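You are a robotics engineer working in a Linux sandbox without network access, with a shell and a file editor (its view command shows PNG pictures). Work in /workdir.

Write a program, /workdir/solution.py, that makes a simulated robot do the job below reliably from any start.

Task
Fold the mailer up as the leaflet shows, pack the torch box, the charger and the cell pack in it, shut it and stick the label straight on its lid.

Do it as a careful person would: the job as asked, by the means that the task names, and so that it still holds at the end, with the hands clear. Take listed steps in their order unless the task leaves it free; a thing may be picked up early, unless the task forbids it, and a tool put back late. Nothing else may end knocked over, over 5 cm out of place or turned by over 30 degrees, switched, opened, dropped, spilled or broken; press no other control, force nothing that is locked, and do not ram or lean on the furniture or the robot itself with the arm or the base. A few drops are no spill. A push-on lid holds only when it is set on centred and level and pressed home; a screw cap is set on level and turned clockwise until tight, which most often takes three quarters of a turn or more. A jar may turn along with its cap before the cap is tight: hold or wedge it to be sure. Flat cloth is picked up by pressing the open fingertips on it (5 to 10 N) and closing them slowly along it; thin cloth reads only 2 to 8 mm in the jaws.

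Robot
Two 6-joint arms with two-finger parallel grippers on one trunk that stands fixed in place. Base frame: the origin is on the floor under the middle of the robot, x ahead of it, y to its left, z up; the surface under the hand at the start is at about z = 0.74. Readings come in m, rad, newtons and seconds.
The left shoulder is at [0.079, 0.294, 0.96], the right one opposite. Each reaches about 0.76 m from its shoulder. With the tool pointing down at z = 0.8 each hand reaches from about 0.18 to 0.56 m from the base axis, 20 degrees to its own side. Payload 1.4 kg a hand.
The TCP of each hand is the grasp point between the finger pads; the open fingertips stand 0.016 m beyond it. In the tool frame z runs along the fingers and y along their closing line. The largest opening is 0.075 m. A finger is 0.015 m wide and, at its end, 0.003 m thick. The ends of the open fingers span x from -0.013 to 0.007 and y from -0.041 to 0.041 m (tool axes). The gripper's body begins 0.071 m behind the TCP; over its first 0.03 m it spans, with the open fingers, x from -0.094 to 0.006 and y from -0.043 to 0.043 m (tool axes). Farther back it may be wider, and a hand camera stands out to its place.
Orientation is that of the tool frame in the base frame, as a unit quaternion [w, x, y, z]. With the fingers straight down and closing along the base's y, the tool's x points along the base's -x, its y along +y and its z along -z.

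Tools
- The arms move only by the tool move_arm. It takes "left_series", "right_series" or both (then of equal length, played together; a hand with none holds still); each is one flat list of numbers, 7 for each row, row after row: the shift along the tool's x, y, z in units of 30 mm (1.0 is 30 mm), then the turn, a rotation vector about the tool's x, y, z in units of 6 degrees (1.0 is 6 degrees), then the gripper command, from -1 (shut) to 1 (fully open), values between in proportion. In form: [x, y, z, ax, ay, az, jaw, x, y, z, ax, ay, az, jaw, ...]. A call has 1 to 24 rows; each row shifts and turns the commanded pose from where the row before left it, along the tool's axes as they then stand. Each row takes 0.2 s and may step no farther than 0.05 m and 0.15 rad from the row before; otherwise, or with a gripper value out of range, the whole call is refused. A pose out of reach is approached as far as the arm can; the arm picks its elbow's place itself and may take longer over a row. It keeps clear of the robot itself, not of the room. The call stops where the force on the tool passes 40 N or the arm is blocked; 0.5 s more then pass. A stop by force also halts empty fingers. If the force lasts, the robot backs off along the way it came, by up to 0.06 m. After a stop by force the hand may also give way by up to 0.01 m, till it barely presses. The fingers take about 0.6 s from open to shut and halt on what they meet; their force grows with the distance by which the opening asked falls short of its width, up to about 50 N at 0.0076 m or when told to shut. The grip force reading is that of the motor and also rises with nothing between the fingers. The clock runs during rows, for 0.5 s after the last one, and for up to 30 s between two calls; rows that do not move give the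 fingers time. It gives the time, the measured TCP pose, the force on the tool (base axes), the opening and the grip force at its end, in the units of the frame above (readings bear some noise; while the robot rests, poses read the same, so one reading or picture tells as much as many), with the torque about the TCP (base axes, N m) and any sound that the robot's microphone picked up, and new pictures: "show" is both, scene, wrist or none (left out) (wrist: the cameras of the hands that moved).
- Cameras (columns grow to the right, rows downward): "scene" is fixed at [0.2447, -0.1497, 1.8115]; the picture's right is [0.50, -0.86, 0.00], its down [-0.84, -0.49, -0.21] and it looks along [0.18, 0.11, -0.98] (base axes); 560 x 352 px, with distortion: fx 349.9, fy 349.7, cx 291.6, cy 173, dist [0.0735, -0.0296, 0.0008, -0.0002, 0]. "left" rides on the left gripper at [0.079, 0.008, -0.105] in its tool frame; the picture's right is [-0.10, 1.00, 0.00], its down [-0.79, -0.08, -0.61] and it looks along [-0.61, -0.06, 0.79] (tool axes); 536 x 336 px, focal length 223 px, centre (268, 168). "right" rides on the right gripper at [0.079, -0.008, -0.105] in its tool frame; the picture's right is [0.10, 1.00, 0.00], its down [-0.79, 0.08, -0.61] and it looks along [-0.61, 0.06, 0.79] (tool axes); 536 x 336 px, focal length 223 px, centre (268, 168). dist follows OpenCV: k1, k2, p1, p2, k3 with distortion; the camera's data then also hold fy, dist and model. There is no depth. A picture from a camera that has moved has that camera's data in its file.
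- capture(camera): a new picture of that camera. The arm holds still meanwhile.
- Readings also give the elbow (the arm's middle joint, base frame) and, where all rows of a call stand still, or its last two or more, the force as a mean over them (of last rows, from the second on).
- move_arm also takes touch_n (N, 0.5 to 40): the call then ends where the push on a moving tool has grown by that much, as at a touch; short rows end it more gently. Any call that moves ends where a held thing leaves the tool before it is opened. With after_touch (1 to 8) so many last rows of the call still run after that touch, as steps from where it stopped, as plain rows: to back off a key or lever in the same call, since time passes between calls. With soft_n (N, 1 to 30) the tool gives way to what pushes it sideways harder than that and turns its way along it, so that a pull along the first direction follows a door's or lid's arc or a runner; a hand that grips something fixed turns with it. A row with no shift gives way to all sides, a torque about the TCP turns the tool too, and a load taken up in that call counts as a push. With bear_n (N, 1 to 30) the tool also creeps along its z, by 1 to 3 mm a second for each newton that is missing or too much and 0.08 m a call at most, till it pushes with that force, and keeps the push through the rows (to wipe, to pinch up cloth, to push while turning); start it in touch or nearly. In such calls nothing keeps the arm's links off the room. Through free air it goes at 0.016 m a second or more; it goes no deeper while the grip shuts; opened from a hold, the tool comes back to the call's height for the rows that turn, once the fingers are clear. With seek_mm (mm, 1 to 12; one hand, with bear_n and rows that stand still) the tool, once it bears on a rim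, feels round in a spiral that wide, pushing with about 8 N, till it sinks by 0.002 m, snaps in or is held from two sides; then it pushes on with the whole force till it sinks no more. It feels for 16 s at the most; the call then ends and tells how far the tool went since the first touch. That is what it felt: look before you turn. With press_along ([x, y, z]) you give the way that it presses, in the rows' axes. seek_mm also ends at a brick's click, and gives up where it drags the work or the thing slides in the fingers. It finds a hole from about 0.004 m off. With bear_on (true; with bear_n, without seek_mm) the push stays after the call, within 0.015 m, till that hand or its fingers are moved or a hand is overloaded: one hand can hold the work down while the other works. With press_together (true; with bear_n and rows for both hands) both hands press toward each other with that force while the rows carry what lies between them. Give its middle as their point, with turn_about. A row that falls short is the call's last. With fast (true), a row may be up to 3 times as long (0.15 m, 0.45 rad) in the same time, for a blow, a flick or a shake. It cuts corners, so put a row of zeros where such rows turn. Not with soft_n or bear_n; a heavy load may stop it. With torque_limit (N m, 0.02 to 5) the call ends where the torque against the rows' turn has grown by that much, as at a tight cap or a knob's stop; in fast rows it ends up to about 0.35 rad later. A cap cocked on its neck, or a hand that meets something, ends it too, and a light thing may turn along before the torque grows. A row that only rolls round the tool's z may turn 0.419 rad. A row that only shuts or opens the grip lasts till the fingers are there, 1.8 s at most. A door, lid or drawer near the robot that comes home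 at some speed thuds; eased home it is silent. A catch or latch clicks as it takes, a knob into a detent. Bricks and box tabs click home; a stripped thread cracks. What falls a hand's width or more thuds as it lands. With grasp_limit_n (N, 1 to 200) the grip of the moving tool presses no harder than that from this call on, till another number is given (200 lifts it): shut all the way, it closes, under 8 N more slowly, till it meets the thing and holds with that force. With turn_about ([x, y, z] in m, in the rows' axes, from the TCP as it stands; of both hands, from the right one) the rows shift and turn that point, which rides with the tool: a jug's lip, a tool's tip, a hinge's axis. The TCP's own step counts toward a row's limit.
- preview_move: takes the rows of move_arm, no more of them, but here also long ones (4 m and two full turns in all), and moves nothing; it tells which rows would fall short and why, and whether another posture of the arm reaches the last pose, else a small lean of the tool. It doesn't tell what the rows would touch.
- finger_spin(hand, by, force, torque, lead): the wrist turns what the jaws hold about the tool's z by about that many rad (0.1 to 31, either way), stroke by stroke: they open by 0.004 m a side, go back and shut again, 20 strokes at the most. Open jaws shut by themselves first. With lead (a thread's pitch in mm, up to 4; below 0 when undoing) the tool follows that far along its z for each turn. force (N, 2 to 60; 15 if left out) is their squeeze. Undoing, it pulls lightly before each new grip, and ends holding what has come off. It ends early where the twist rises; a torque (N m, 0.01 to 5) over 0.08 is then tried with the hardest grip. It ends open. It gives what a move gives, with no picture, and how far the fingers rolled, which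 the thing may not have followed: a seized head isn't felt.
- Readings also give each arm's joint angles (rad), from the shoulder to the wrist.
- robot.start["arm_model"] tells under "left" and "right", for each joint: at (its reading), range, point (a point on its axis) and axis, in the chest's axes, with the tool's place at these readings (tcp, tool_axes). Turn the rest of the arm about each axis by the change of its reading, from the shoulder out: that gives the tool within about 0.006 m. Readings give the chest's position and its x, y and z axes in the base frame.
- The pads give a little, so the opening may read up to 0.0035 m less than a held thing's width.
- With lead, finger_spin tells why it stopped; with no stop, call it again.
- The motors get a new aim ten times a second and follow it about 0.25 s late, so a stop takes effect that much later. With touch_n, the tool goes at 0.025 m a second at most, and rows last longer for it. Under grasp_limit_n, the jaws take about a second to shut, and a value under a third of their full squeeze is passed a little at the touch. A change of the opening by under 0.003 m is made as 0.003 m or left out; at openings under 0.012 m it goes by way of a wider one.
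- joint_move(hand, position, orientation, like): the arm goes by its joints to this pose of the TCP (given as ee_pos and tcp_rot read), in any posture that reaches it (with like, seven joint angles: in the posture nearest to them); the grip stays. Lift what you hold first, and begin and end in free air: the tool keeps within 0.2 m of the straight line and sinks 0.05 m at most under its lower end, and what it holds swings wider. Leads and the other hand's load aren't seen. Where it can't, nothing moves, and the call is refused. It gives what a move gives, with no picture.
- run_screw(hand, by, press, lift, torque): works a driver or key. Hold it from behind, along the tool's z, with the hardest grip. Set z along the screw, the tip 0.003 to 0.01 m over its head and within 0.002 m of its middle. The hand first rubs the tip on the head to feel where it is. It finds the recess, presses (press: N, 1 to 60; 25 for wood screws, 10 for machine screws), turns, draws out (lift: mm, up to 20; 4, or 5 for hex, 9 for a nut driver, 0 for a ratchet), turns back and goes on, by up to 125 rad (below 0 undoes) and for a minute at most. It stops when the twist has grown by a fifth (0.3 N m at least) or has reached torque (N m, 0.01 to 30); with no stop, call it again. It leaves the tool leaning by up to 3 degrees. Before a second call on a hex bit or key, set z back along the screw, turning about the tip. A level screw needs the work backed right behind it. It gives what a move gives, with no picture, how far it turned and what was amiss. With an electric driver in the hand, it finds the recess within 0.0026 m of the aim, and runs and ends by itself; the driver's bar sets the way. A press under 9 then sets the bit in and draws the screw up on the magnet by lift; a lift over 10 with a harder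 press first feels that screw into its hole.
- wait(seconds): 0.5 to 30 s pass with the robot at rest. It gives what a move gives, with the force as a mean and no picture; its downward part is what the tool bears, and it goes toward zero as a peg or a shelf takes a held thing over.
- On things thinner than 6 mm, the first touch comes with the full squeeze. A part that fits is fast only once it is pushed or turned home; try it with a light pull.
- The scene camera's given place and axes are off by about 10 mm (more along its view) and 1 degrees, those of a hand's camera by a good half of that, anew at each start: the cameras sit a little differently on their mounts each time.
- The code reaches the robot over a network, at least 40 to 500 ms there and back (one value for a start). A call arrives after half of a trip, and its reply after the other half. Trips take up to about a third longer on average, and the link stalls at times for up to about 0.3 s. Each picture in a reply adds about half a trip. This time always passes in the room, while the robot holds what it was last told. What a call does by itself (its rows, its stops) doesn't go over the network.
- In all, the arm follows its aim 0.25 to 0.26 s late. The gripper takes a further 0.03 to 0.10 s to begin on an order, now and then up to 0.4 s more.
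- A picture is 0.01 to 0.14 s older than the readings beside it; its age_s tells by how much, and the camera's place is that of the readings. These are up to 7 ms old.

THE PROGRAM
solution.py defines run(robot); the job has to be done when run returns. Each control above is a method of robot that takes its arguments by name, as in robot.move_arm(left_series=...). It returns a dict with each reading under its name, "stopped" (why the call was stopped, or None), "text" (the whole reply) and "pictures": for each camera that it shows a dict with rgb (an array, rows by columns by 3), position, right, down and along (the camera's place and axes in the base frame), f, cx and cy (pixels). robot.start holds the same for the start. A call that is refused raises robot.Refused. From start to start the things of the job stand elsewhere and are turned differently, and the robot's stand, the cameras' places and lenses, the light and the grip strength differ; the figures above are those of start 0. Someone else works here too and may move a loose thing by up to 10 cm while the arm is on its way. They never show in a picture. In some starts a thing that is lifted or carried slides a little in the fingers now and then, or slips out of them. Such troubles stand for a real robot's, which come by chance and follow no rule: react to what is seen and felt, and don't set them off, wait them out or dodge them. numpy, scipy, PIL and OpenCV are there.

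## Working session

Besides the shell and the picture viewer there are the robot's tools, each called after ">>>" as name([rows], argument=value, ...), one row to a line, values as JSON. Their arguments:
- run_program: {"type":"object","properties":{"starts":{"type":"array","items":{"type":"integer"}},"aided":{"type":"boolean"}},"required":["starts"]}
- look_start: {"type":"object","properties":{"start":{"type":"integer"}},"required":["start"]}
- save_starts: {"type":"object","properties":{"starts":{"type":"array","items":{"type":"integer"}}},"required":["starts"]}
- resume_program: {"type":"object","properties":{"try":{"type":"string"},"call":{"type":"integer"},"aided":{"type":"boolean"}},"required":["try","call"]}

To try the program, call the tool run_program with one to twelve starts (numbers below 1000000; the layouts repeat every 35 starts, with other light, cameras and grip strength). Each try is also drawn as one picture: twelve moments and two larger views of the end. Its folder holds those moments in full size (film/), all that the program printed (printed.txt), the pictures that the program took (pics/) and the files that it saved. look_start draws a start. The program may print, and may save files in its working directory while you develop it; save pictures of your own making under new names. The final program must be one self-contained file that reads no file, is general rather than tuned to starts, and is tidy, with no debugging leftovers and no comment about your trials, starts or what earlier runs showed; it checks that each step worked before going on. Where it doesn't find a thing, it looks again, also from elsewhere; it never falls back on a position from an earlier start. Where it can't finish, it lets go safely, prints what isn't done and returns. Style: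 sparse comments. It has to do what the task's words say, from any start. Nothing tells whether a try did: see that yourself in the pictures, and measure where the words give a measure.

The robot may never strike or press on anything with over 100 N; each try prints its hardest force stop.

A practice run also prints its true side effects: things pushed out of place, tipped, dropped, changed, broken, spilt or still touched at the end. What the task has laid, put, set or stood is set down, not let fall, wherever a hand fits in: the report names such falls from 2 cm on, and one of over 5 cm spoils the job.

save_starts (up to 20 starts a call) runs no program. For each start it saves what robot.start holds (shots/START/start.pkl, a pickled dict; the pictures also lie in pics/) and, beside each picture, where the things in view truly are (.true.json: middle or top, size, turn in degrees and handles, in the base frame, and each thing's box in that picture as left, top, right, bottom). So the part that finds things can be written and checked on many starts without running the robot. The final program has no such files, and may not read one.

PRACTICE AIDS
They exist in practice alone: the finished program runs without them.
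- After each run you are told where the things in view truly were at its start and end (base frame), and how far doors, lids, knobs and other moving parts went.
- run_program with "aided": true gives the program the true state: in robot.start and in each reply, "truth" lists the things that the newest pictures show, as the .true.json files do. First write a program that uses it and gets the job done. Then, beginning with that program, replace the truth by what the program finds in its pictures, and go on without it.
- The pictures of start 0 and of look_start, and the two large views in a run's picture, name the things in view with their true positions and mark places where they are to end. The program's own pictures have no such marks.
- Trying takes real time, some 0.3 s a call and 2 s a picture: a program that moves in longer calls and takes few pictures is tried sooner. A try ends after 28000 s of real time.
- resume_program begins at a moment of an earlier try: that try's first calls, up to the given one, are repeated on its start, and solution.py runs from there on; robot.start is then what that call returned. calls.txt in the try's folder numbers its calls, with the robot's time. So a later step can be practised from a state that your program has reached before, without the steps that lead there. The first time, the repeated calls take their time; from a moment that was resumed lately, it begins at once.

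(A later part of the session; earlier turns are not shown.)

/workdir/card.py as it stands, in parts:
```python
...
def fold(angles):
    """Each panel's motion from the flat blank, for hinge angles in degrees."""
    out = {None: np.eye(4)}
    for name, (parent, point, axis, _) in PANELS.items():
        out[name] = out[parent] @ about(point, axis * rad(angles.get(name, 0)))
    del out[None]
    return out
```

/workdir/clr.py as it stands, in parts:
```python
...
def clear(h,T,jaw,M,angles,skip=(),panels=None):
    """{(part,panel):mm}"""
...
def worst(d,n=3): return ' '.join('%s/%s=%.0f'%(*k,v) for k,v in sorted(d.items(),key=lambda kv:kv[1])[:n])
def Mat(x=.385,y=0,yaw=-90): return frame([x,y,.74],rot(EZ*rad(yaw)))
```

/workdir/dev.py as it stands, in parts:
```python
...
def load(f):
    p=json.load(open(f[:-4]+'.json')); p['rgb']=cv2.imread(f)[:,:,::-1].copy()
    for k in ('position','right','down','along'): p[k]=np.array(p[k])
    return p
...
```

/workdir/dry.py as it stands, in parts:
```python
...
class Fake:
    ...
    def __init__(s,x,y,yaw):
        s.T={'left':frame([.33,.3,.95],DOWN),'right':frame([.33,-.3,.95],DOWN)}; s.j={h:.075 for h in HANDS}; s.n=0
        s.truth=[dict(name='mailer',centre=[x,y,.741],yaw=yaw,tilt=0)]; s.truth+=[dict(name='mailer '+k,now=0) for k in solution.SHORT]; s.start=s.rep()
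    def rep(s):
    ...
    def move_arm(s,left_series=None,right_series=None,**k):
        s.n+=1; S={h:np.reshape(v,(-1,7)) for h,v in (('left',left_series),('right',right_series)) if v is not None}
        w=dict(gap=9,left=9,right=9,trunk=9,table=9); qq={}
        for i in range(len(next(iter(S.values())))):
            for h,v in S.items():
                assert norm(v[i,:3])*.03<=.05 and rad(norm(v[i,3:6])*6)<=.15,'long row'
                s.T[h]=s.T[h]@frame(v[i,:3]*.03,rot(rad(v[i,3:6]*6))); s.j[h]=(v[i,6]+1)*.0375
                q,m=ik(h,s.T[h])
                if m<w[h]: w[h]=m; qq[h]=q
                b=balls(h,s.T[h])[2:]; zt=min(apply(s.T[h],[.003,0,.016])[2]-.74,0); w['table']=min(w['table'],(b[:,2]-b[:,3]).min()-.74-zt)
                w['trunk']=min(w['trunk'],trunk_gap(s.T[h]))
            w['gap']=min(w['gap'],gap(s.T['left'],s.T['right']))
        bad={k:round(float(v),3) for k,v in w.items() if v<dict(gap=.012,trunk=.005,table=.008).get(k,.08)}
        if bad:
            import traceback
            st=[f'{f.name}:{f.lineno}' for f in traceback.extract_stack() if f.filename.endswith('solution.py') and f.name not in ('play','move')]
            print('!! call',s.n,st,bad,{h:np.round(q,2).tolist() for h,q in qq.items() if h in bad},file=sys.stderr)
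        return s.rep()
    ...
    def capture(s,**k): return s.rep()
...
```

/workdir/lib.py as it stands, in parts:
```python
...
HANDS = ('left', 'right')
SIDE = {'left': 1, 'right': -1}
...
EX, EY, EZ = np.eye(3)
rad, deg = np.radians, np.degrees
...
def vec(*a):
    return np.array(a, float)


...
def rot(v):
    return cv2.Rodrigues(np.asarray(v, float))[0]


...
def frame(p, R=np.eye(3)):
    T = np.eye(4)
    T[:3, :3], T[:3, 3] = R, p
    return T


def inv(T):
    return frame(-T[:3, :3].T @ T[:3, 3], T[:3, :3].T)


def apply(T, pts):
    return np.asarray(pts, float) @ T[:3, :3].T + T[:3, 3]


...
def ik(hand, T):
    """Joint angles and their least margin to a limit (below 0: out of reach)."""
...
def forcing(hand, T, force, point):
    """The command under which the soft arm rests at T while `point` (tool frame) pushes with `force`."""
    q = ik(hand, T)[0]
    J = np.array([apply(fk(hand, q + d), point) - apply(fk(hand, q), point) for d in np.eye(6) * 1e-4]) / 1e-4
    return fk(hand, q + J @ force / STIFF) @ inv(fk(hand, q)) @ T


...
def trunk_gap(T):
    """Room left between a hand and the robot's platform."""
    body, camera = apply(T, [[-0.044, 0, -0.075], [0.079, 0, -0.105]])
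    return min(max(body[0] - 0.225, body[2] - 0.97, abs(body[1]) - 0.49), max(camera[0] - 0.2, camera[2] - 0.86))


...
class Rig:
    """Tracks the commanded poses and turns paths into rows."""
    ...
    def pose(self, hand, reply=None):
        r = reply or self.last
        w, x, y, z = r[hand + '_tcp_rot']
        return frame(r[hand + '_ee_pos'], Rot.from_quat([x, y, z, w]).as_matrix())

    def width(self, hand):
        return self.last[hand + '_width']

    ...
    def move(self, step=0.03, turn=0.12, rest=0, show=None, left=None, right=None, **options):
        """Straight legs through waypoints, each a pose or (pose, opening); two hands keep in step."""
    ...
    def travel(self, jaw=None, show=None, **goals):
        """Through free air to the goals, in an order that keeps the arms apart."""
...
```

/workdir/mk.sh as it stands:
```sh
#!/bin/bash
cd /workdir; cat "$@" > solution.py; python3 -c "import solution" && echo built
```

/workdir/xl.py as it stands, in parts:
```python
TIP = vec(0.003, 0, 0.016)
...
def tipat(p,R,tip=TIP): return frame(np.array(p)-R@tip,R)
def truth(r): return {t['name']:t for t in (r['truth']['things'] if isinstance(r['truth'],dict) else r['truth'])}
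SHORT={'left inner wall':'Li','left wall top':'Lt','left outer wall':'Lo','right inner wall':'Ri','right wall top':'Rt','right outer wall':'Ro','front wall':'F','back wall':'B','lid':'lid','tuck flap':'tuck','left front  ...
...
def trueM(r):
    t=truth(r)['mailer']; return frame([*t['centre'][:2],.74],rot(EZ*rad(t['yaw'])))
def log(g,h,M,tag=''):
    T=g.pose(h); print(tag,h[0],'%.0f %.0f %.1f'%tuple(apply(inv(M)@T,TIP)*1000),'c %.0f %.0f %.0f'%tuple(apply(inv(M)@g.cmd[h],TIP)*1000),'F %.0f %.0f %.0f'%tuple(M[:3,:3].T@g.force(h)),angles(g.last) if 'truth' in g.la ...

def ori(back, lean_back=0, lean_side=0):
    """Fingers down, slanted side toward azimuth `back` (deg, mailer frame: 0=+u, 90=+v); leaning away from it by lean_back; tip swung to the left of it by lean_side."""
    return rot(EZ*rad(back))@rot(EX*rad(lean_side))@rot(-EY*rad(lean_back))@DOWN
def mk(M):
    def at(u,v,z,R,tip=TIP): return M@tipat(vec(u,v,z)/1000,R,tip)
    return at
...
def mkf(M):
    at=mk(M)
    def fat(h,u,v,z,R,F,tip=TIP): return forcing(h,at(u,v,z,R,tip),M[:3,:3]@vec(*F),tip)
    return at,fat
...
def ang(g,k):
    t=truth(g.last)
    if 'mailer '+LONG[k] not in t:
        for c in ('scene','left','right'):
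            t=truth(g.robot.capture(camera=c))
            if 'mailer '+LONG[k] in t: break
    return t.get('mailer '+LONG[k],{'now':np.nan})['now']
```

```bash
cd /workdir && cat runs/036_start1/calls.txt | cut -c1-100 | head -30; cat > e12.py <<'E'

def run(robot):
    g=Rig(robot); L,Rh=HANDS
    M=trueM(g.last); at,fat=mkf(M)
    Rr=ori(90,0,22)
    g.move(right=[frame(EZ*.01)@g.pose(Rh),at(155,-25,30,Rr),at(155,-25,12,Rr)],step=.02)
    g.move(right=at(155,-25,-8,Rr),step=.005,rest=1)
    g.move(right=forcing(Rh,g.pose(Rh),vec(0,0,-30),TIP),step=.01,show='scene'); log(g,Rh,M)
    R=ori(90,20,-55); r=135; e=-140
    g.move(left=[at(-200,120,70,R),(at(e-30,61.5+r,30,R),0)]); 
    g.move(left=[at(e-20,61.5+r,3,R),at(-80,61.5+r,3,R)],step=.01,show='both'); log(g,L,M,'in')
    def arc(a):
        k=np.interp(a,[0,25,60,130,175],[0,0,1,1,0])
        return at(-80+22*min(1,a/60),61.5+r*np.cos(rad(a)),r*np.sin(rad(a))+3,ori(90,20*max(0,1-a/60),-55-15*k))
    for A in ((10,20,30),(45,60),(75,90),(105,120,),(135,150),(165,),(180,)):
        g.move(left=[arc(a) for a in A],step=.015,show='both'); log(g,L,M,A[-1])
    g.move(left=[arc(a) for a in (165,140,115,90,70)]+[at(-220,110,130,R)],step=.02,show='both'); log(g,L,M,'back')
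E
./mk.sh lib.py xl.py e12.py
```

```text
1 2.4 s move_arm
2 3.9 s move_arm
3 5.7 s move_arm
4 8.6 s move_arm
5 10.8 s move_arm
6 12.1 s move_arm
7 13.8 s move_arm
8 15.4 s move_arm
9 18.4 s move_arm
10 20.1 s move_arm
11 22.1 s move_arm
12 24.4 s move_arm
13 26.9 s move_arm
14 28.1 s move_arm
15 29.9 s move_arm
16 32.2 s move_arm
17 34.3 s move_arm
18 36.7 s move_arm
19 39.0 s move_arm
20 41.8 s move_arm
21 43.6 s move_arm
22 45.5 s move_arm
23 48.9 s move_arm
24 51.3 s move_arm
25 54.1 s move_arm
26 57.4 s move_arm
27 59.9 s move_arm
28 62.3 s move_arm
29 65.3 s move_arm
30 67.1 s move_arm
built
```

```bash
cd /workdir && cat >> xl.py <<'E'
import pickle
CMDS=[]; RESUME=None
_play2=Rig.play
def play2(self,*a,**o):
    r=_play2(self,*a,**o)
    CMDS.append((r['time'],{h:self.cmd[h].tolist() for h in HANDS},dict(self.jaw)))
    if r['time']: pickle.dump(CMDS,open('cmds.pkl','wb'))
    return r
Rig.play=play2
_init=Rig.__init__
def init(self,robot):
    _init(self,robot)
    if RESUME and robot.start['time']: self.cmd={h:np.array(RESUME[0][h]) for h in HANDS}; self.jaw=dict(RESUME[1])
Rig.__init__=init
E
cat > res.py <<'E'
# res.py TRY CALL -> resume.py (commanded poses at that call; put it last in mk.sh)
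import sys,pickle
t,c=sys.argv[1],int(sys.argv[2])
tm=float(open(f'runs/{t}/calls.txt').read().split('\n')[c-1].split()[1])
C=pickle.load(open(f'runs/{t}/cmds.pkl','rb')); e=[x for x in C if x[0]<tm+.3][-1]
print(tm,e[0]); open('resume.py','w').write('\nRESUME=%r\n'%((e[1],{k:float(v) for k,v in e[2].items()}),))
E
sed -i "s/    Rr=ori(90,0,22)/    Rr=ori(90,0,22); g.cmd[Rh]=forcing(Rh,g.pose(Rh),vec(0,0,-22),TIP); g.jaw[Rh]=0/" e12.py; ./mk.sh lib.py xl.py e12.py;  python dry.py .394 .013 -88
```

```text
built
calls 13
```

>>> resume_program(try="036_start1", call=24, aided=true)

```text
start 1: the program ran to its end; ended at 87 s after 13 calls; force stops 0; side effects: sp mailer right side is still touched; picture: runs/037_start1/film.png
truly, at the start (base frame, m): mailer middle [0.411, 0.055, 0.741], turned -83.0 degrees; torch box middle [0.312, 0.351, 0.753], turned 141.0 degrees; mailer inside top [0.415, 0.055, 0.743], turned -83.0 degrees; charger middle [0.607, 0.314, 0.751], turned 164.0 degrees; cell pack middle [0.317, -0.252, 0.752], turned -79.0 degrees; label middle [0.479, -0.366, 0.815], turned -77.0 degrees; mailer right front ear middle [0.334, -0.078, 0.741], turned to -0.0 degrees (shut 90.0, open 0.0); mailer right wall top middle [0.43, -0.109, 0.741], turned to 0.0 degrees (shut 90.0, open 0.0); mailer right inner wall middle [0.434, -0.143, 0.741], turned to 0.0 degrees (shut 90.0, open 0.0); mailer right outer wall middle [0.426, -0.075, 0.741], turned to 0.0 degrees (shut 90.0, open 0.0); mailer left front ear middle [0.306, 0.166, 0.741], turned to -0.0 degrees (shut 90.0, open 0.0); mailer front wall middle [0.319, 0.044, 0.741], turned to 0.0 degrees (shut 90.0, open 0.0); mailer left outer wall middle [0.396, 0.184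, 0.741], turned to 0.0 degrees (shut 90.0, open 0.0); mailer left wall top middle [0.392, 0.218, 0.741], turned to 0.0 degrees (shut 90.0, open 0.0); mailer left inner wall middle [0.388, 0.252, 0.741], turned to 0.0 degrees (shut 90.0, open 0.0); mailer right back ear middle [0.517, -0.056, 0.741], turned to 0.0 degrees (shut 90.0, open 0.0)
truly, at the end (base frame, m): mailer middle [0.349, 0.014, 0.742], turned -73.0 degrees; torch box middle [0.312, 0.351, 0.753], turned 141.0 degrees; mailer inside top [0.353, 0.015, 0.743], turned -73.0 degrees; charger middle [0.607, 0.314, 0.751], turned 164.0 degrees; cell pack middle [0.317, -0.252, 0.752], turned -79.0 degrees; label middle [0.479, -0.366, 0.815], turned -77.0 degrees; mailer right wall top middle [0.397, -0.144, 0.742], turned to 1.6 degrees (shut 90.0, open 0.0); mailer right outer wall middle [0.387, -0.111, 0.741], turned to -0.1 degrees (shut 90.0, open 0.0); mailer right inner wall middle [0.407, -0.177, 0.743], turned to 0.1 degrees (shut 90.0, open 0.0); mailer right front ear middle [0.297, -0.13, 0.742], turned to 1.3 degrees (shut 90.0, open 0.0); mailer right back ear middle [0.452, -0.083, 0.77], turned to -1.1 degrees (shut 90.0, open 0.0); mailer left lid wing middle [0.406, 0.147, 0.861], turned to 1.4 degrees (shut 90.0, open 0.0); mailer right lid wing middle [0.471, -0.064, 0.861], turned to -0.5 degrees (shut 90.0, open 0.0); mailer front wall middle [0.26, -0.013, 0.742], turned to 0.0 degrees (shut 90.0, open 0.0); mailer back wall middle [0.416, 0.034, 0.772], turned to 74.1 degrees (shut 90.0, open 0.0); mailer left back ear middle [0.381, 0.151, 0.77], turned to -1.0 degrees (shut 90.0, open 0.0)
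truly, parts that move: mailer right front ear turns from 90 (shut) to 0 (open) degrees: -0 at the start, -0 to 5.7 on the way, 1.3 at the end; mailer right wall top turns from 90 (shut) to 0 (open) degrees: 0 at the start, 0 to 13.2 on the way, 1.6 at the end; mailer right inner wall turns from 90 (shut) to 0 (open) degrees: 0 at the start, 0 to 0.1 on the way, 0.1 at the end; mailer right outer wall turns from 90 (shut) to 0 (open) degrees: 0 at the start, -0.1 to 7.4 on the way, -0.1 at the end; mailer left front ear turns from 90 (shut) to 0 (open) degrees: -0 at the start, -0 to -0 on the way, 0 at the end; mailer front wall turns from 90 (shut) to 0 (open) degrees: 0 at the start, 0 to 0 on the way, 0 at the end; mailer left outer wall turns from 90 (shut) to 0 (open) degrees: 0 at the start, -0.1 to 0 on the way, 0 at the end; mailer left wall top turns from 90 (shut) to 0 (open) degrees: 0 at the start, 0 to 0 on the way, 0 at the end
 r 156 -24 -2.2 c 203 -52 -58 F -2 3 23 eLB=22 |394 13 742 y-88 t0
in l -97 202 2.6 c -80 197 3 F -4 2 0 Ro=1 B=19 eRF=1 eLB=22 |395 12 743 y-88 t1
30 l -76 180 67.3 c -69 178 70 F -1 -4 -1 Rt=6 Ro=5 B=27 lid=1 eRF=4 eLB=22 eRB=2 wL=6 |395 10 767 y-88 t11
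60 l -63 134 116.8 c -58 129 120 F -2 8 -3 Rt=9 Ro=6 B=40 lid=3 eRF=4 eLB=22 eRB=1 wL=10 |395 8 777 y-88 t15
90 l -65 72 136.2 c -58 62 138 F -2 6 -1 Rt=13 Ro=6 B=57 lid=3 eRF=4 eLB=22 eRB=-2 wL=3 |372 9 789 y-80 t20
120 l -68 7 124.0 c -58 -6 120 F -4 4 1 Rt=8 Ro=7 B=87 lid=3 eRF=6 eLB=22 eRB=-8 wL=2 |353 11 776 y-74 t15
150 l -62 -49 78.6 c -58 -55 70 F -2 1 3 Rt=2 Ro=1 B=122 lid=3 eRF=1 eLB=12 eRB=-1 wL=1 |350 14 744 y-73 t2
165 l -56 -58 54.1 c -58 -69 38 F -0 -0 4 Rt=2 lid=5 eRF=1 eLB=-1 eRB=-2 wL=1 |350 14 742 y-73 t0
180 l -50 -50 40.6 c -58 -74 3 F -3 2 9 Rt=2 B=140 eRF=1 eLB=-7 eRB=-7 wL=1 |350 14 741 y-73 t0
back l -220 109 130.6 c -220 110 130 F 1 -2 0 Rt=2 B=74 eRF=1 eLB=-1 eRB=-1 wL=1 |349 14 742 y-73 t0
```

```bash
cd /workdir
cat > /tmp/t2.py <<'E'
from clr import *
M=Mat(); at=mk(M)
for B in (74,):
  A={'B':B,'F':B}
  W=M@fold(A)['B']
  for psi,o in ((-25,(90,0,-50)),(0,(90,0,-50)),(45,(90,15,-48)),(90,(90,30,-35)),(120,(90,38,-25)),(150,(90,42,-15)),(170,(90,42,-10))):
    rho=.04; p=apply(W,[-.095-rho*np.cos(rad(psi)),.092,.0015+rho*np.sin(rad(psi))])
    T=tipat(p,M[:3,:3]@ori(*o))
    c=clear('left',T,0,M,dict(A,eLB=max(0,psi+8)),skip=[('fp','eLB'),('fm','eLB')])
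    print(psi,np.round(apply(inv(M),p)*1000),'%.2f %.3f'%(ik('left',T)[1],trunk_gap(T)),worst(c,4))
E
python - < /tmp/t2.py
```

```text
-25 [-131.   86.   26.] 0.50 0.195 fp/Lo=27 body/wL=29 fm/Lo=29 fm/B=34
0 [-135.   70.   31.] 0.59 0.179 fp/Lo=25 fm/Lo=28 body/wL=33 fp/Lt=35
45 [-123.   43.   39.] 0.78 0.123 fm/B=30 body/wL=31 fp/Lo=32 fp/B=32
90 [-95.  31.  42.] 0.70 0.090 fp/B=26 fm/B=26 fm/wL=27 fp/wL=27
120 [-75.  37.  40.] 0.70 0.087 cam/F=20 cam/eLF=21 fp/B=22 fm/B=22
150 [-60.  51.  36.] 0.82 0.098 fp/B=8 fm/B=8 fp/lid=13 fm/lid=13
170 [-56.  63.  33.] 0.93 0.111 fp/B=-3 fm/B=-3 fm/lid=1 fp/lid=1
```

```bash
cd /workdir && cat > e13.py <<'E'

def run(robot):
    g=Rig(robot); L,Rh=HANDS
    M=trueM(g.last); at,fat=mkf(M)
    Rr=ori(90,35,20)
    g.move(right=[frame(EZ*.01)@g.pose(Rh),at(155,-25,30,Rr),at(30,-10,30,Rr),at(30,-10,14,Rr)],left=at(-200,100,60,ori(90,0,-50)),step=.02)
    g.move(right=at(30,-10,-4,Rr),step=.005,rest=1)
    g.move(right=forcing(Rh,g.pose(Rh),vec(0,0,-20),TIP),step=.01,show='scene'); log(g,Rh,M)
    M=trueM(g.last); at,fat=mkf(M)
    W=M@fold({'B':74})['B']
    def way(psi,rho=.04):
        o=[np.interp(psi,[0,45,90,120,150],c) for c in ((90,)*5,(0,15,30,38,42),(-50,-48,-35,-25,-15))]
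        return tipat(apply(W,[-.095-rho*np.cos(rad(psi)),.092,.0015+rho*np.sin(rad(psi))]),M[:3,:3]@ori(*o))
    g.move(left=[way(-20,.1),way(-25)],step=.015,show='both'); log(g,L,M)
    for A in ((0,20,40,60),(80,100),(120,135),(150,),(165,),(180,),(195,)):
        g.move(left=[way(a) for a in A],step=.01,show='wrist'); log(g,L,M,A[-1])
    g.move(left=[way(a) for a in (160,130,100,70)]+[way(60,.1)],step=.015,show='both'); log(g,L,M,'back')
E
python res.py 037_start1 37; ./mk.sh lib.py card.py xl.py e13.py resume.py;  python dry.py .349 .014 -73
```

```text
87.0 87.0
built
calls 13!! call 4 ['run:354', 'play2:337'] {'trunk': -0.034} {}
!! call 13 ['run:363', 'play2:337'] {'trunk': -0.008} {}
```

>>> resume_program(try="037_start1", call=37, aided=true)

```text
start 1: the program ran to its end; ended at 115 s after 12 calls; force stops 0; side effects: sp mailer is still touched; picture: runs/038_start1/film.png
truly, at the start (base frame, m): mailer middle [0.411, 0.055, 0.741], turned -83.0 degrees; torch box middle [0.312, 0.351, 0.753], turned 141.0 degrees; mailer inside top [0.415, 0.055, 0.743], turned -83.0 degrees; charger middle [0.607, 0.314, 0.751], turned 164.0 degrees; cell pack middle [0.317, -0.252, 0.752], turned -79.0 degrees; label middle [0.479, -0.366, 0.815], turned -77.0 degrees; mailer right front ear middle [0.334, -0.078, 0.741], turned to -0.0 degrees (shut 90.0, open 0.0); mailer right wall top middle [0.43, -0.109, 0.741], turned to 0.0 degrees (shut 90.0, open 0.0); mailer right inner wall middle [0.434, -0.143, 0.741], turned to 0.0 degrees (shut 90.0, open 0.0); mailer right outer wall middle [0.426, -0.075, 0.741], turned to 0.0 degrees (shut 90.0, open 0.0); mailer left front ear middle [0.306, 0.166, 0.741], turned to -0.0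 degrees (shut 90.0, open 0.0); mailer front wall middle [0.319, 0.044, 0.741], turned to 0.0 degrees (shut 90.0, open 0.0); mailer left outer wall middle [0.396, 0.184, 0.741], turned to 0.0 degrees (shut 90.0, open 0.0); mailer left wall top middle [0.392, 0.218, 0.741], turned to 0.0 degrees (shut 90.0, open 0.0); mailer left inner wall middle [0.388, 0.252, 0.741], turned to 0.0 degrees (shut 90.0, open 0.0); mailer right back ear middle [0.517, -0.056, 0.741], turned to 0.0 degrees (shut 90.0, open 0.0)
truly, at the end (base frame, m): mailer middle [0.352, 0.016, 0.741], turned -73.0 degrees; mailer inside top [0.356, 0.017, 0.743], turned -73.0 degrees; charger middle [0.607, 0.314, 0.751], turned 164.0 degrees; cell pack middle [0.317, -0.252, 0.752], turned -79.0 degrees; label middle [0.479, -0.366, 0.815], turned -77.0 degrees; mailer left outer wall middle [0.314, 0.14, 0.741], turned to -0.0 degrees (shut 90.0, open 0.0); mailer left wall top middle [0.304, 0.174, 0.742], turned to 1.1 degrees (shut 90.0, open 0.0); mailer left back ear middle [0.381, 0.122, 0.782], turned to 94.3 degrees (shut 90.0, open 0.0); mailer left inner wall middle [0.294, 0.207, 0.743], turned to 1.2 degrees (shut 90.0, open 0.0); mailer right outer wall middle [0.39, -0.108, 0.742], turned to 0.0 degrees (shut 90.0, open 0.0); mailer front wall middle [0.263, -0.011, 0.742], turned to 0.0 degrees (shut 90.0, open 0.0); mailer back wall middle [0.429, 0.04, 0.767], turned to 52.5 degrees (shut 90.0, open 0.0); mailer right front ear middle [0.3, -0.128, 0.742], turned to 1.3 degrees (shut 90.0, open 0.0); mailer left front ear middle [0.229, 0.106, 0.742], turned to 0.0 degrees (shut 90.0, open 0.0); mailer right wall top middle [0.4, -0.142, 0.742], turned to 1.1 degrees (shut 90.0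, open 0.0); mailer right back ear middle [0.464, -0.078, 0.765], turned to -1.1 degrees (shut 90.0, open 0.0)
truly, parts that move: mailer right front ear turns from 90 (shut) to 0 (open) degrees: -0 at the start, -0 to 5.7 on the way, 1.3 at the end; mailer right wall top turns from 90 (shut) to 0 (open) degrees: 0 at the start, 0 to 13.2 on the way, 1.1 at the end; mailer right inner wall turns from 90 (shut) to 0 (open) degrees: 0 at the start, 0 to 0.1 on the way, 0.1 at the end; mailer right outer wall turns from 90 (shut) to 0 (open) degrees: 0 at the start, -0.1 to 7.4 on the way, 0 at the end; mailer left front ear turns from 90 (shut) to 0 (open) degrees: -0 at the start, -0 to -0 on the way, 0 at the end; mailer front wall turns from 90 (shut) to 0 (open) degrees: 0 at the start, 0 to 0 on the way, 0 at the end; mailer left outer wall turns from 90 (shut) to 0 (open) degrees: 0 at the start, -0.1 to 0 on the way, -0 at the end; mailer left wall top turns from 90 (shut) to 0 (open) degrees: 0 at the start, 0 to 1.2 on the way, 1.1 at the end
   ! right hand : row 8 (row 8: the arm would meet the robot's body; short by 0.004 m and 0.017 rad)
 r 29 -6 12.8 c 29 -6 13 F -3 3 9 Li=1 Lt=1 Rt=1 B=72 eRF=1 eLB=-1 eRB=-1 wL=1 |353 17 741 y-73 t0
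 l -133 85 27.4 c -131 86 26 F -1 1 -0 Li=1 Lt=1 B=72 eRF=1 eLB=-1 eRB=-1 wL=1 |353 17 741 y-73 t0
60 l -119 42 41.8 c -115 37 40 F -1 2 -0 Li=1 Lt=1 B=78 eRF=1 eLB=48 eRB=-1 wL=1 |352 17 741 y-73 t0
100 l -97 32 40.4 c -88 32 42 F -3 -1 0 Li=1 Lt=1 B=78 eRF=1 eLB=83 eRB=-1 wL=1 |352 16 741 y-73 t0
135 l -76 41 38.6 c -67 43 39 F -3 -1 1 Lt=1 Rt=1 B=67 eRF=1 eLB=120 eRB=-1 wL=1 |352 16 741 y-73 t0
150 l -67 48 37.4 c -60 51 36 F -3 -2 1 Lt=1 Rt=1 B=57 eRF=1 eLB=138 eRB=-1 wL=1 |352 16 741 y-73 t0
165 l -63 55 33.5 c -56 60 34 F -1 -2 1 Lt=1 Rt=1 B=56 eRF=1 eLB=155 eRB=-1 wL=1 |352 16 741 y-73 t0
180 l -62 62 30.1 c -55 70 31 F -1 -2 0 Lt=1 Rt=1 B=50 eRF=1 eLB=166 eRB=-1 wL=1 |352 16 741 y-73 t0
195 l -61 70 26.9 c -56 80 28 F -1 -2 2 Lt=1 Rt=1 B=40 eRF=1 eLB=172 eRB=-1 wL=1 |352 16 741 y-73 t0
   ! left hand : row 11 (row 11: the arm would meet the robot's body; short by 0.003 m and 0.0 rad)
back l -129 8 51.7 c -129 8 52 F 1 1 -2 Li=1 Lt=1 Rt=1 B=52 eRF=1 eLB=94 eRB=-1 |352 16 741 y-73 t0
```

```bash
cd /workdir
cat > /tmp/t3.py <<'E'
from clr import *
M=Mat(.39); at=mk(M); res=[]
for u,v in ((45,-42),(60,-42)):
  for back in range(165,241,15):
    for lb in (-15,-7,0,7,15):
      for ls in (-50,-45,-40):
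        R=ori(back,lb,ls); T=at(u,v,3,R); C=forcing('right',T,vec(0,0,-25),TIP)
        if min(ik('right',T)[1],ik('right',C)[1])<.1 or min(trunk_gap(T),trunk_gap(C))<.01: continue
        c=clear('right',T,0,M,{'B':141},panels=['B','lid','tuck','wR','eRB'])
        res.append((round(min(c.values())),u,v,back,lb,ls,round(deg(np.arccos(-R[2,2]))),worst(c,3),round(min(trunk_gap(T),trunk_gap(C)),3),round(ik('right',C)[1],2)))
res.sort(reverse=True)
for r in res[:10]: print(r)
E
python - < /tmp/t3.py
```

```text
(0, 45, -42, 180, -15, -50, 52, 'wrist/tuck=0 body/table=8 body/tuck=17', np.float64(0.019), np.float64(1.0))
(-2, 45, -42, 180, -15, -45, 47, 'wrist/tuck=-2 body/tuck=8 body/lid=9', np.float64(0.026), np.float64(0.98))
(-4, 45, -42, 180, -7, -50, 50, 'wrist/tuck=-4 body/tuck=17 body/lid=18', np.float64(0.018), np.float64(0.95))
(-7, 60, -42, 180, -15, -50, 52, 'wrist/tuck=-7 body/table=8 body/tuck=17', np.float64(0.019), np.float64(1.02))
(-8, 60, -42, 180, -7, -50, 50, 'wrist/tuck=-8 body/tuck=17 body/lid=18', np.float64(0.018), np.float64(0.88))
(-9, 45, -42, 165, -15, -45, 47, 'wrist/tuck=-9 body/tuck=-2 body/lid=-1', np.float64(0.018), np.float64(0.64))
(-10, 60, -42, 165, 15, -45, 47, 'wrist/tuck=-10 body/lid=-1 body/tuck=-1', np.float64(0.011), np.float64(0.66))
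(-10, 45, -42, 165, 15, -45, 47, 'wrist/tuck=-10 body/lid=-1 body/tuck=-1', np.float64(0.011), np.float64(0.72))
(-12, 45, -42, 165, 7, -50, 50, 'wrist/tuck=-12 body/tuck=2 body/lid=3', np.float64(0.011), np.float64(0.89))
(-13, 60, -42, 165, 15, -40, 42, 'wrist/tuck=-13 body/tuck=-6 body/lid=-1', np.float64(0.014), np.float64(0.68))
```

```bash
cd /workdir && cat > job.py <<'E'


FLIP_U, FLIP_Y = np.diag([-1., 1, 1]), np.diag([1., -1, 1])


class Job:
    def __init__(self, robot):
        self.g = Rig(robot)
        self.M, self.angle = None, {}

    def look(self, show='both'):
        g = self.g
        t = truth(g.last)
        if 'mailer' not in t: t = truth(g.robot.capture(camera='scene'))
        if 'mailer' in t: self.M = frame([*t['mailer']['centre'][:2], .74], rot(EZ * rad(t['mailer']['yaw'])))
        self.angle.update({v: t['mailer ' + k]['now'] for k, v in SHORT.items() if 'mailer ' + k in t})

    def at(self, hand, u, v, z, turn, finger=0):
        """Pose with a fingertip at (u, v, z) mm; given for the left hand, mirrored for the right one."""
        p, R, tip = vec(u, v, z) / 1000, ori(*turn), TIP + EY * finger / 1000
        if hand == 'right':
            p, R, tip = FLIP_U @ p, FLIP_U @ R @ FLIP_Y, FLIP_Y @ tip
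        return self.M @ frame(p - R @ tip, R)

    def tip(self, hand, finger=0):
        p = apply(inv(self.M) @ self.g.pose(hand), TIP + EY * finger / 1000 * SIDE[hand]) * 1000
        return p * [SIDE[hand], 1, 1]

    def go(self, hand, way, **options):
        return self.g.move(**{hand: way}, **options)

    def land(self, hand, u, v, turn, finger=0):
        self.go(hand, self.at(hand, u, v, 18, turn, finger), step=0.02)
        self.go(hand, self.at(hand, u, v, -8, turn, finger), step=0.005, rest=1)
        return self.tip(hand, finger)[2]

    def pin(self, hand, u, v, turn, force=25):
        self.land(hand, u, v, turn)
        self.go(hand, forcing(hand, self.g.pose(hand), -EZ * force, TIP), step=0.012)
        log(self.g, hand, self.M, 'pin')

    def unpin(self, hand, rise=0.04):
        T = self.g.pose(hand)
        self.go(hand, [frame(EZ * 0.003) @ T, frame(EZ * rise) @ T], step=0.02)

    def lift_ear(self, hand, name, v):
        turn, f = (90, 15, -12), 35
        at = lambda u, z: self.at(hand, u, v, z, turn, f)
        for _ in range(4):
            z = self.land(hand, -165, v, turn, f)
            self.go(hand, [at(-165, z - 3), at(-121, z - 3)], step=0.008)
            self.go(hand, [at(-117, z + 20), at(-105, z + 45)], step=0.03)
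            self.go(hand, at(-175, z + 45), step=0.02, show='wrist'); log(self.g, hand, self.M, 'ear')
            if ang(self.g, name) > 14:
                return True

    def raise_back(self):
        g, L, R = self.g, 'left', 'right'
        self.look()
        g.travel(left=self.at(L, -165, 85, 50, (90, 15, -12), 35), right=self.at(R, -25, 25, 50, (90, 22, -15)), jaw=dict(left=0.07, right=0))
        self.pin(R, -25, 25, (90, 22, -15))
        self.lift_ear(L, 'eLB', 85)
        turn, f, v = (90, -8, -42), 20, 92
        self.go(L, (self.at(L, -190, v, 40, turn, f), 0.04))
        z = self.land(L, -172, v, turn, f)
        self.go(L, [self.at(L, u, v, z + 1, turn, f) for u in (-165, -116)], step=0.008)
        G = self.at(L, -104, v, z + 12, turn)
        self.go(L, (G, 0), step=0.004, rest=3, grasp_limit_n=30); log(g, L, self.M, 'grip %.4f' % g.width(L))
        swing = lambda a: self.M @ fold({'B': a})['B'] @ inv(self.M) @ G
        self.go(L, [swing(a) for a in (15, 30, 45, 60, 45, 25)], step=0.008, turn=0.08)
        self.go(L, [(swing(25), 0.02), swing(25), swing(25) @ frame(-EZ * 0.07)], step=0.015, show='both'); log(g, L, self.M, 'off')

    def fold_back(self):
        g, L, R = self.g, 'left', 'right'
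        self.unpin(R)
        self.look()
        low = (0, -7, 42)
        g.travel(left=self.at(L, -190, 170, 70, (90, 20, -55)), right=self.at(R, -50, -42, 50, low), jaw=0)
        self.pin(R, -50, -42, low)
        r, turn = 135, (90, 20, -55)
        self.go(L, [self.at(L, u, 61.5 + r, z, turn) for u, z in ((-175, 20), (-160, 3), (-80, 3))], step=0.01); log(g, L, self.M, 'in')

        def arc(a):
            k = np.interp(a, [25, 60], [0, 1])
            return self.at(L, -80 + 22 * min(1, a / 60), 61.5 + r * np.cos(rad(a)), r * np.sin(rad(a)) + 3, (90, 20 * max(0, 1 - a / 60), -55 - 15 * k))
        for A in ((10, 20, 30, 45, 60), (75, 90, 105, 120), (135,), (148,)):
            self.go(L, [arc(a) for a in A], step=0.015, show='both'); log(g, L, self.M, A[-1])
        self.go(L, [arc(a) for a in (135, 115, 90, 65)] + [self.at(L, -200, 125, 130, (90, 0, -70))], step=0.02, show='both'); log(g, L, self.M, 'back')
        self.unpin(R)

    def fold_front(self):
        g, L, R = self.g, 'left', 'right'
        self.look()
        B = self.angle['B']

        def lid(t, n=0):
            r, a = 165, rad(B - t)
            return self.at(R, -20, 61.5 + r * np.cos(a) - n * np.sin(a), r * np.sin(a) + n * np.cos(a), (90, 50, 0))
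        turn, f, u = (0, 10, 48), -30, -50
        g.travel(left=self.at(L, u, -150, 110, turn, f), right=lid(0, 40), jaw=dict(left=0.06, right=0))
        self.go(R, [lid(0, 8), lid(12, 5), lid(22, 5)], step=0.008, show='both'); log(g, R, self.M, 'tipped')
E
cat > m1.py <<'E'

def run(robot):
    j=Job(robot)
    j.raise_back(); j.fold_back(); j.fold_front()
E
cat > mk.sh <<'E'
#!/bin/bash
cat "$@" > solution.py && python -c "import ast;ast.parse(open('solution.py').read())" && echo built
E
python - <<'E'
s=open('dry.py').read()
s=s.replace("dict(name='mailer '+k,now=0)","dict(name='mailer '+k,now={'back wall':74,'front wall':74}.get(k,20 if 'ear' in k else 0))")
s=s.replace("f.name not in ('play','move')","f.name not in ('play','move','play2','go','run')")
open('dry.py','w').write(s)
E
./mk.sh lib.py card.py xl.py job.py m1.py;  python dry.py .394 .013 -88
```

```text
built
calls 32!! call 28 ['fold_back:434'] {'left': -0.099} {'left': [0.18, 1.34, 0.55, 1.63, -1.19, 0.41]}
!! call 30 ['fold_front:446', 'travel:230'] {'left': -0.057} {'left': [0.17, 1.25, 0.65, 1.59, -1.12, 0.38]}
!! call 31 ['fold_front:446', 'travel:230'] {'trunk': -0.032} {}
```

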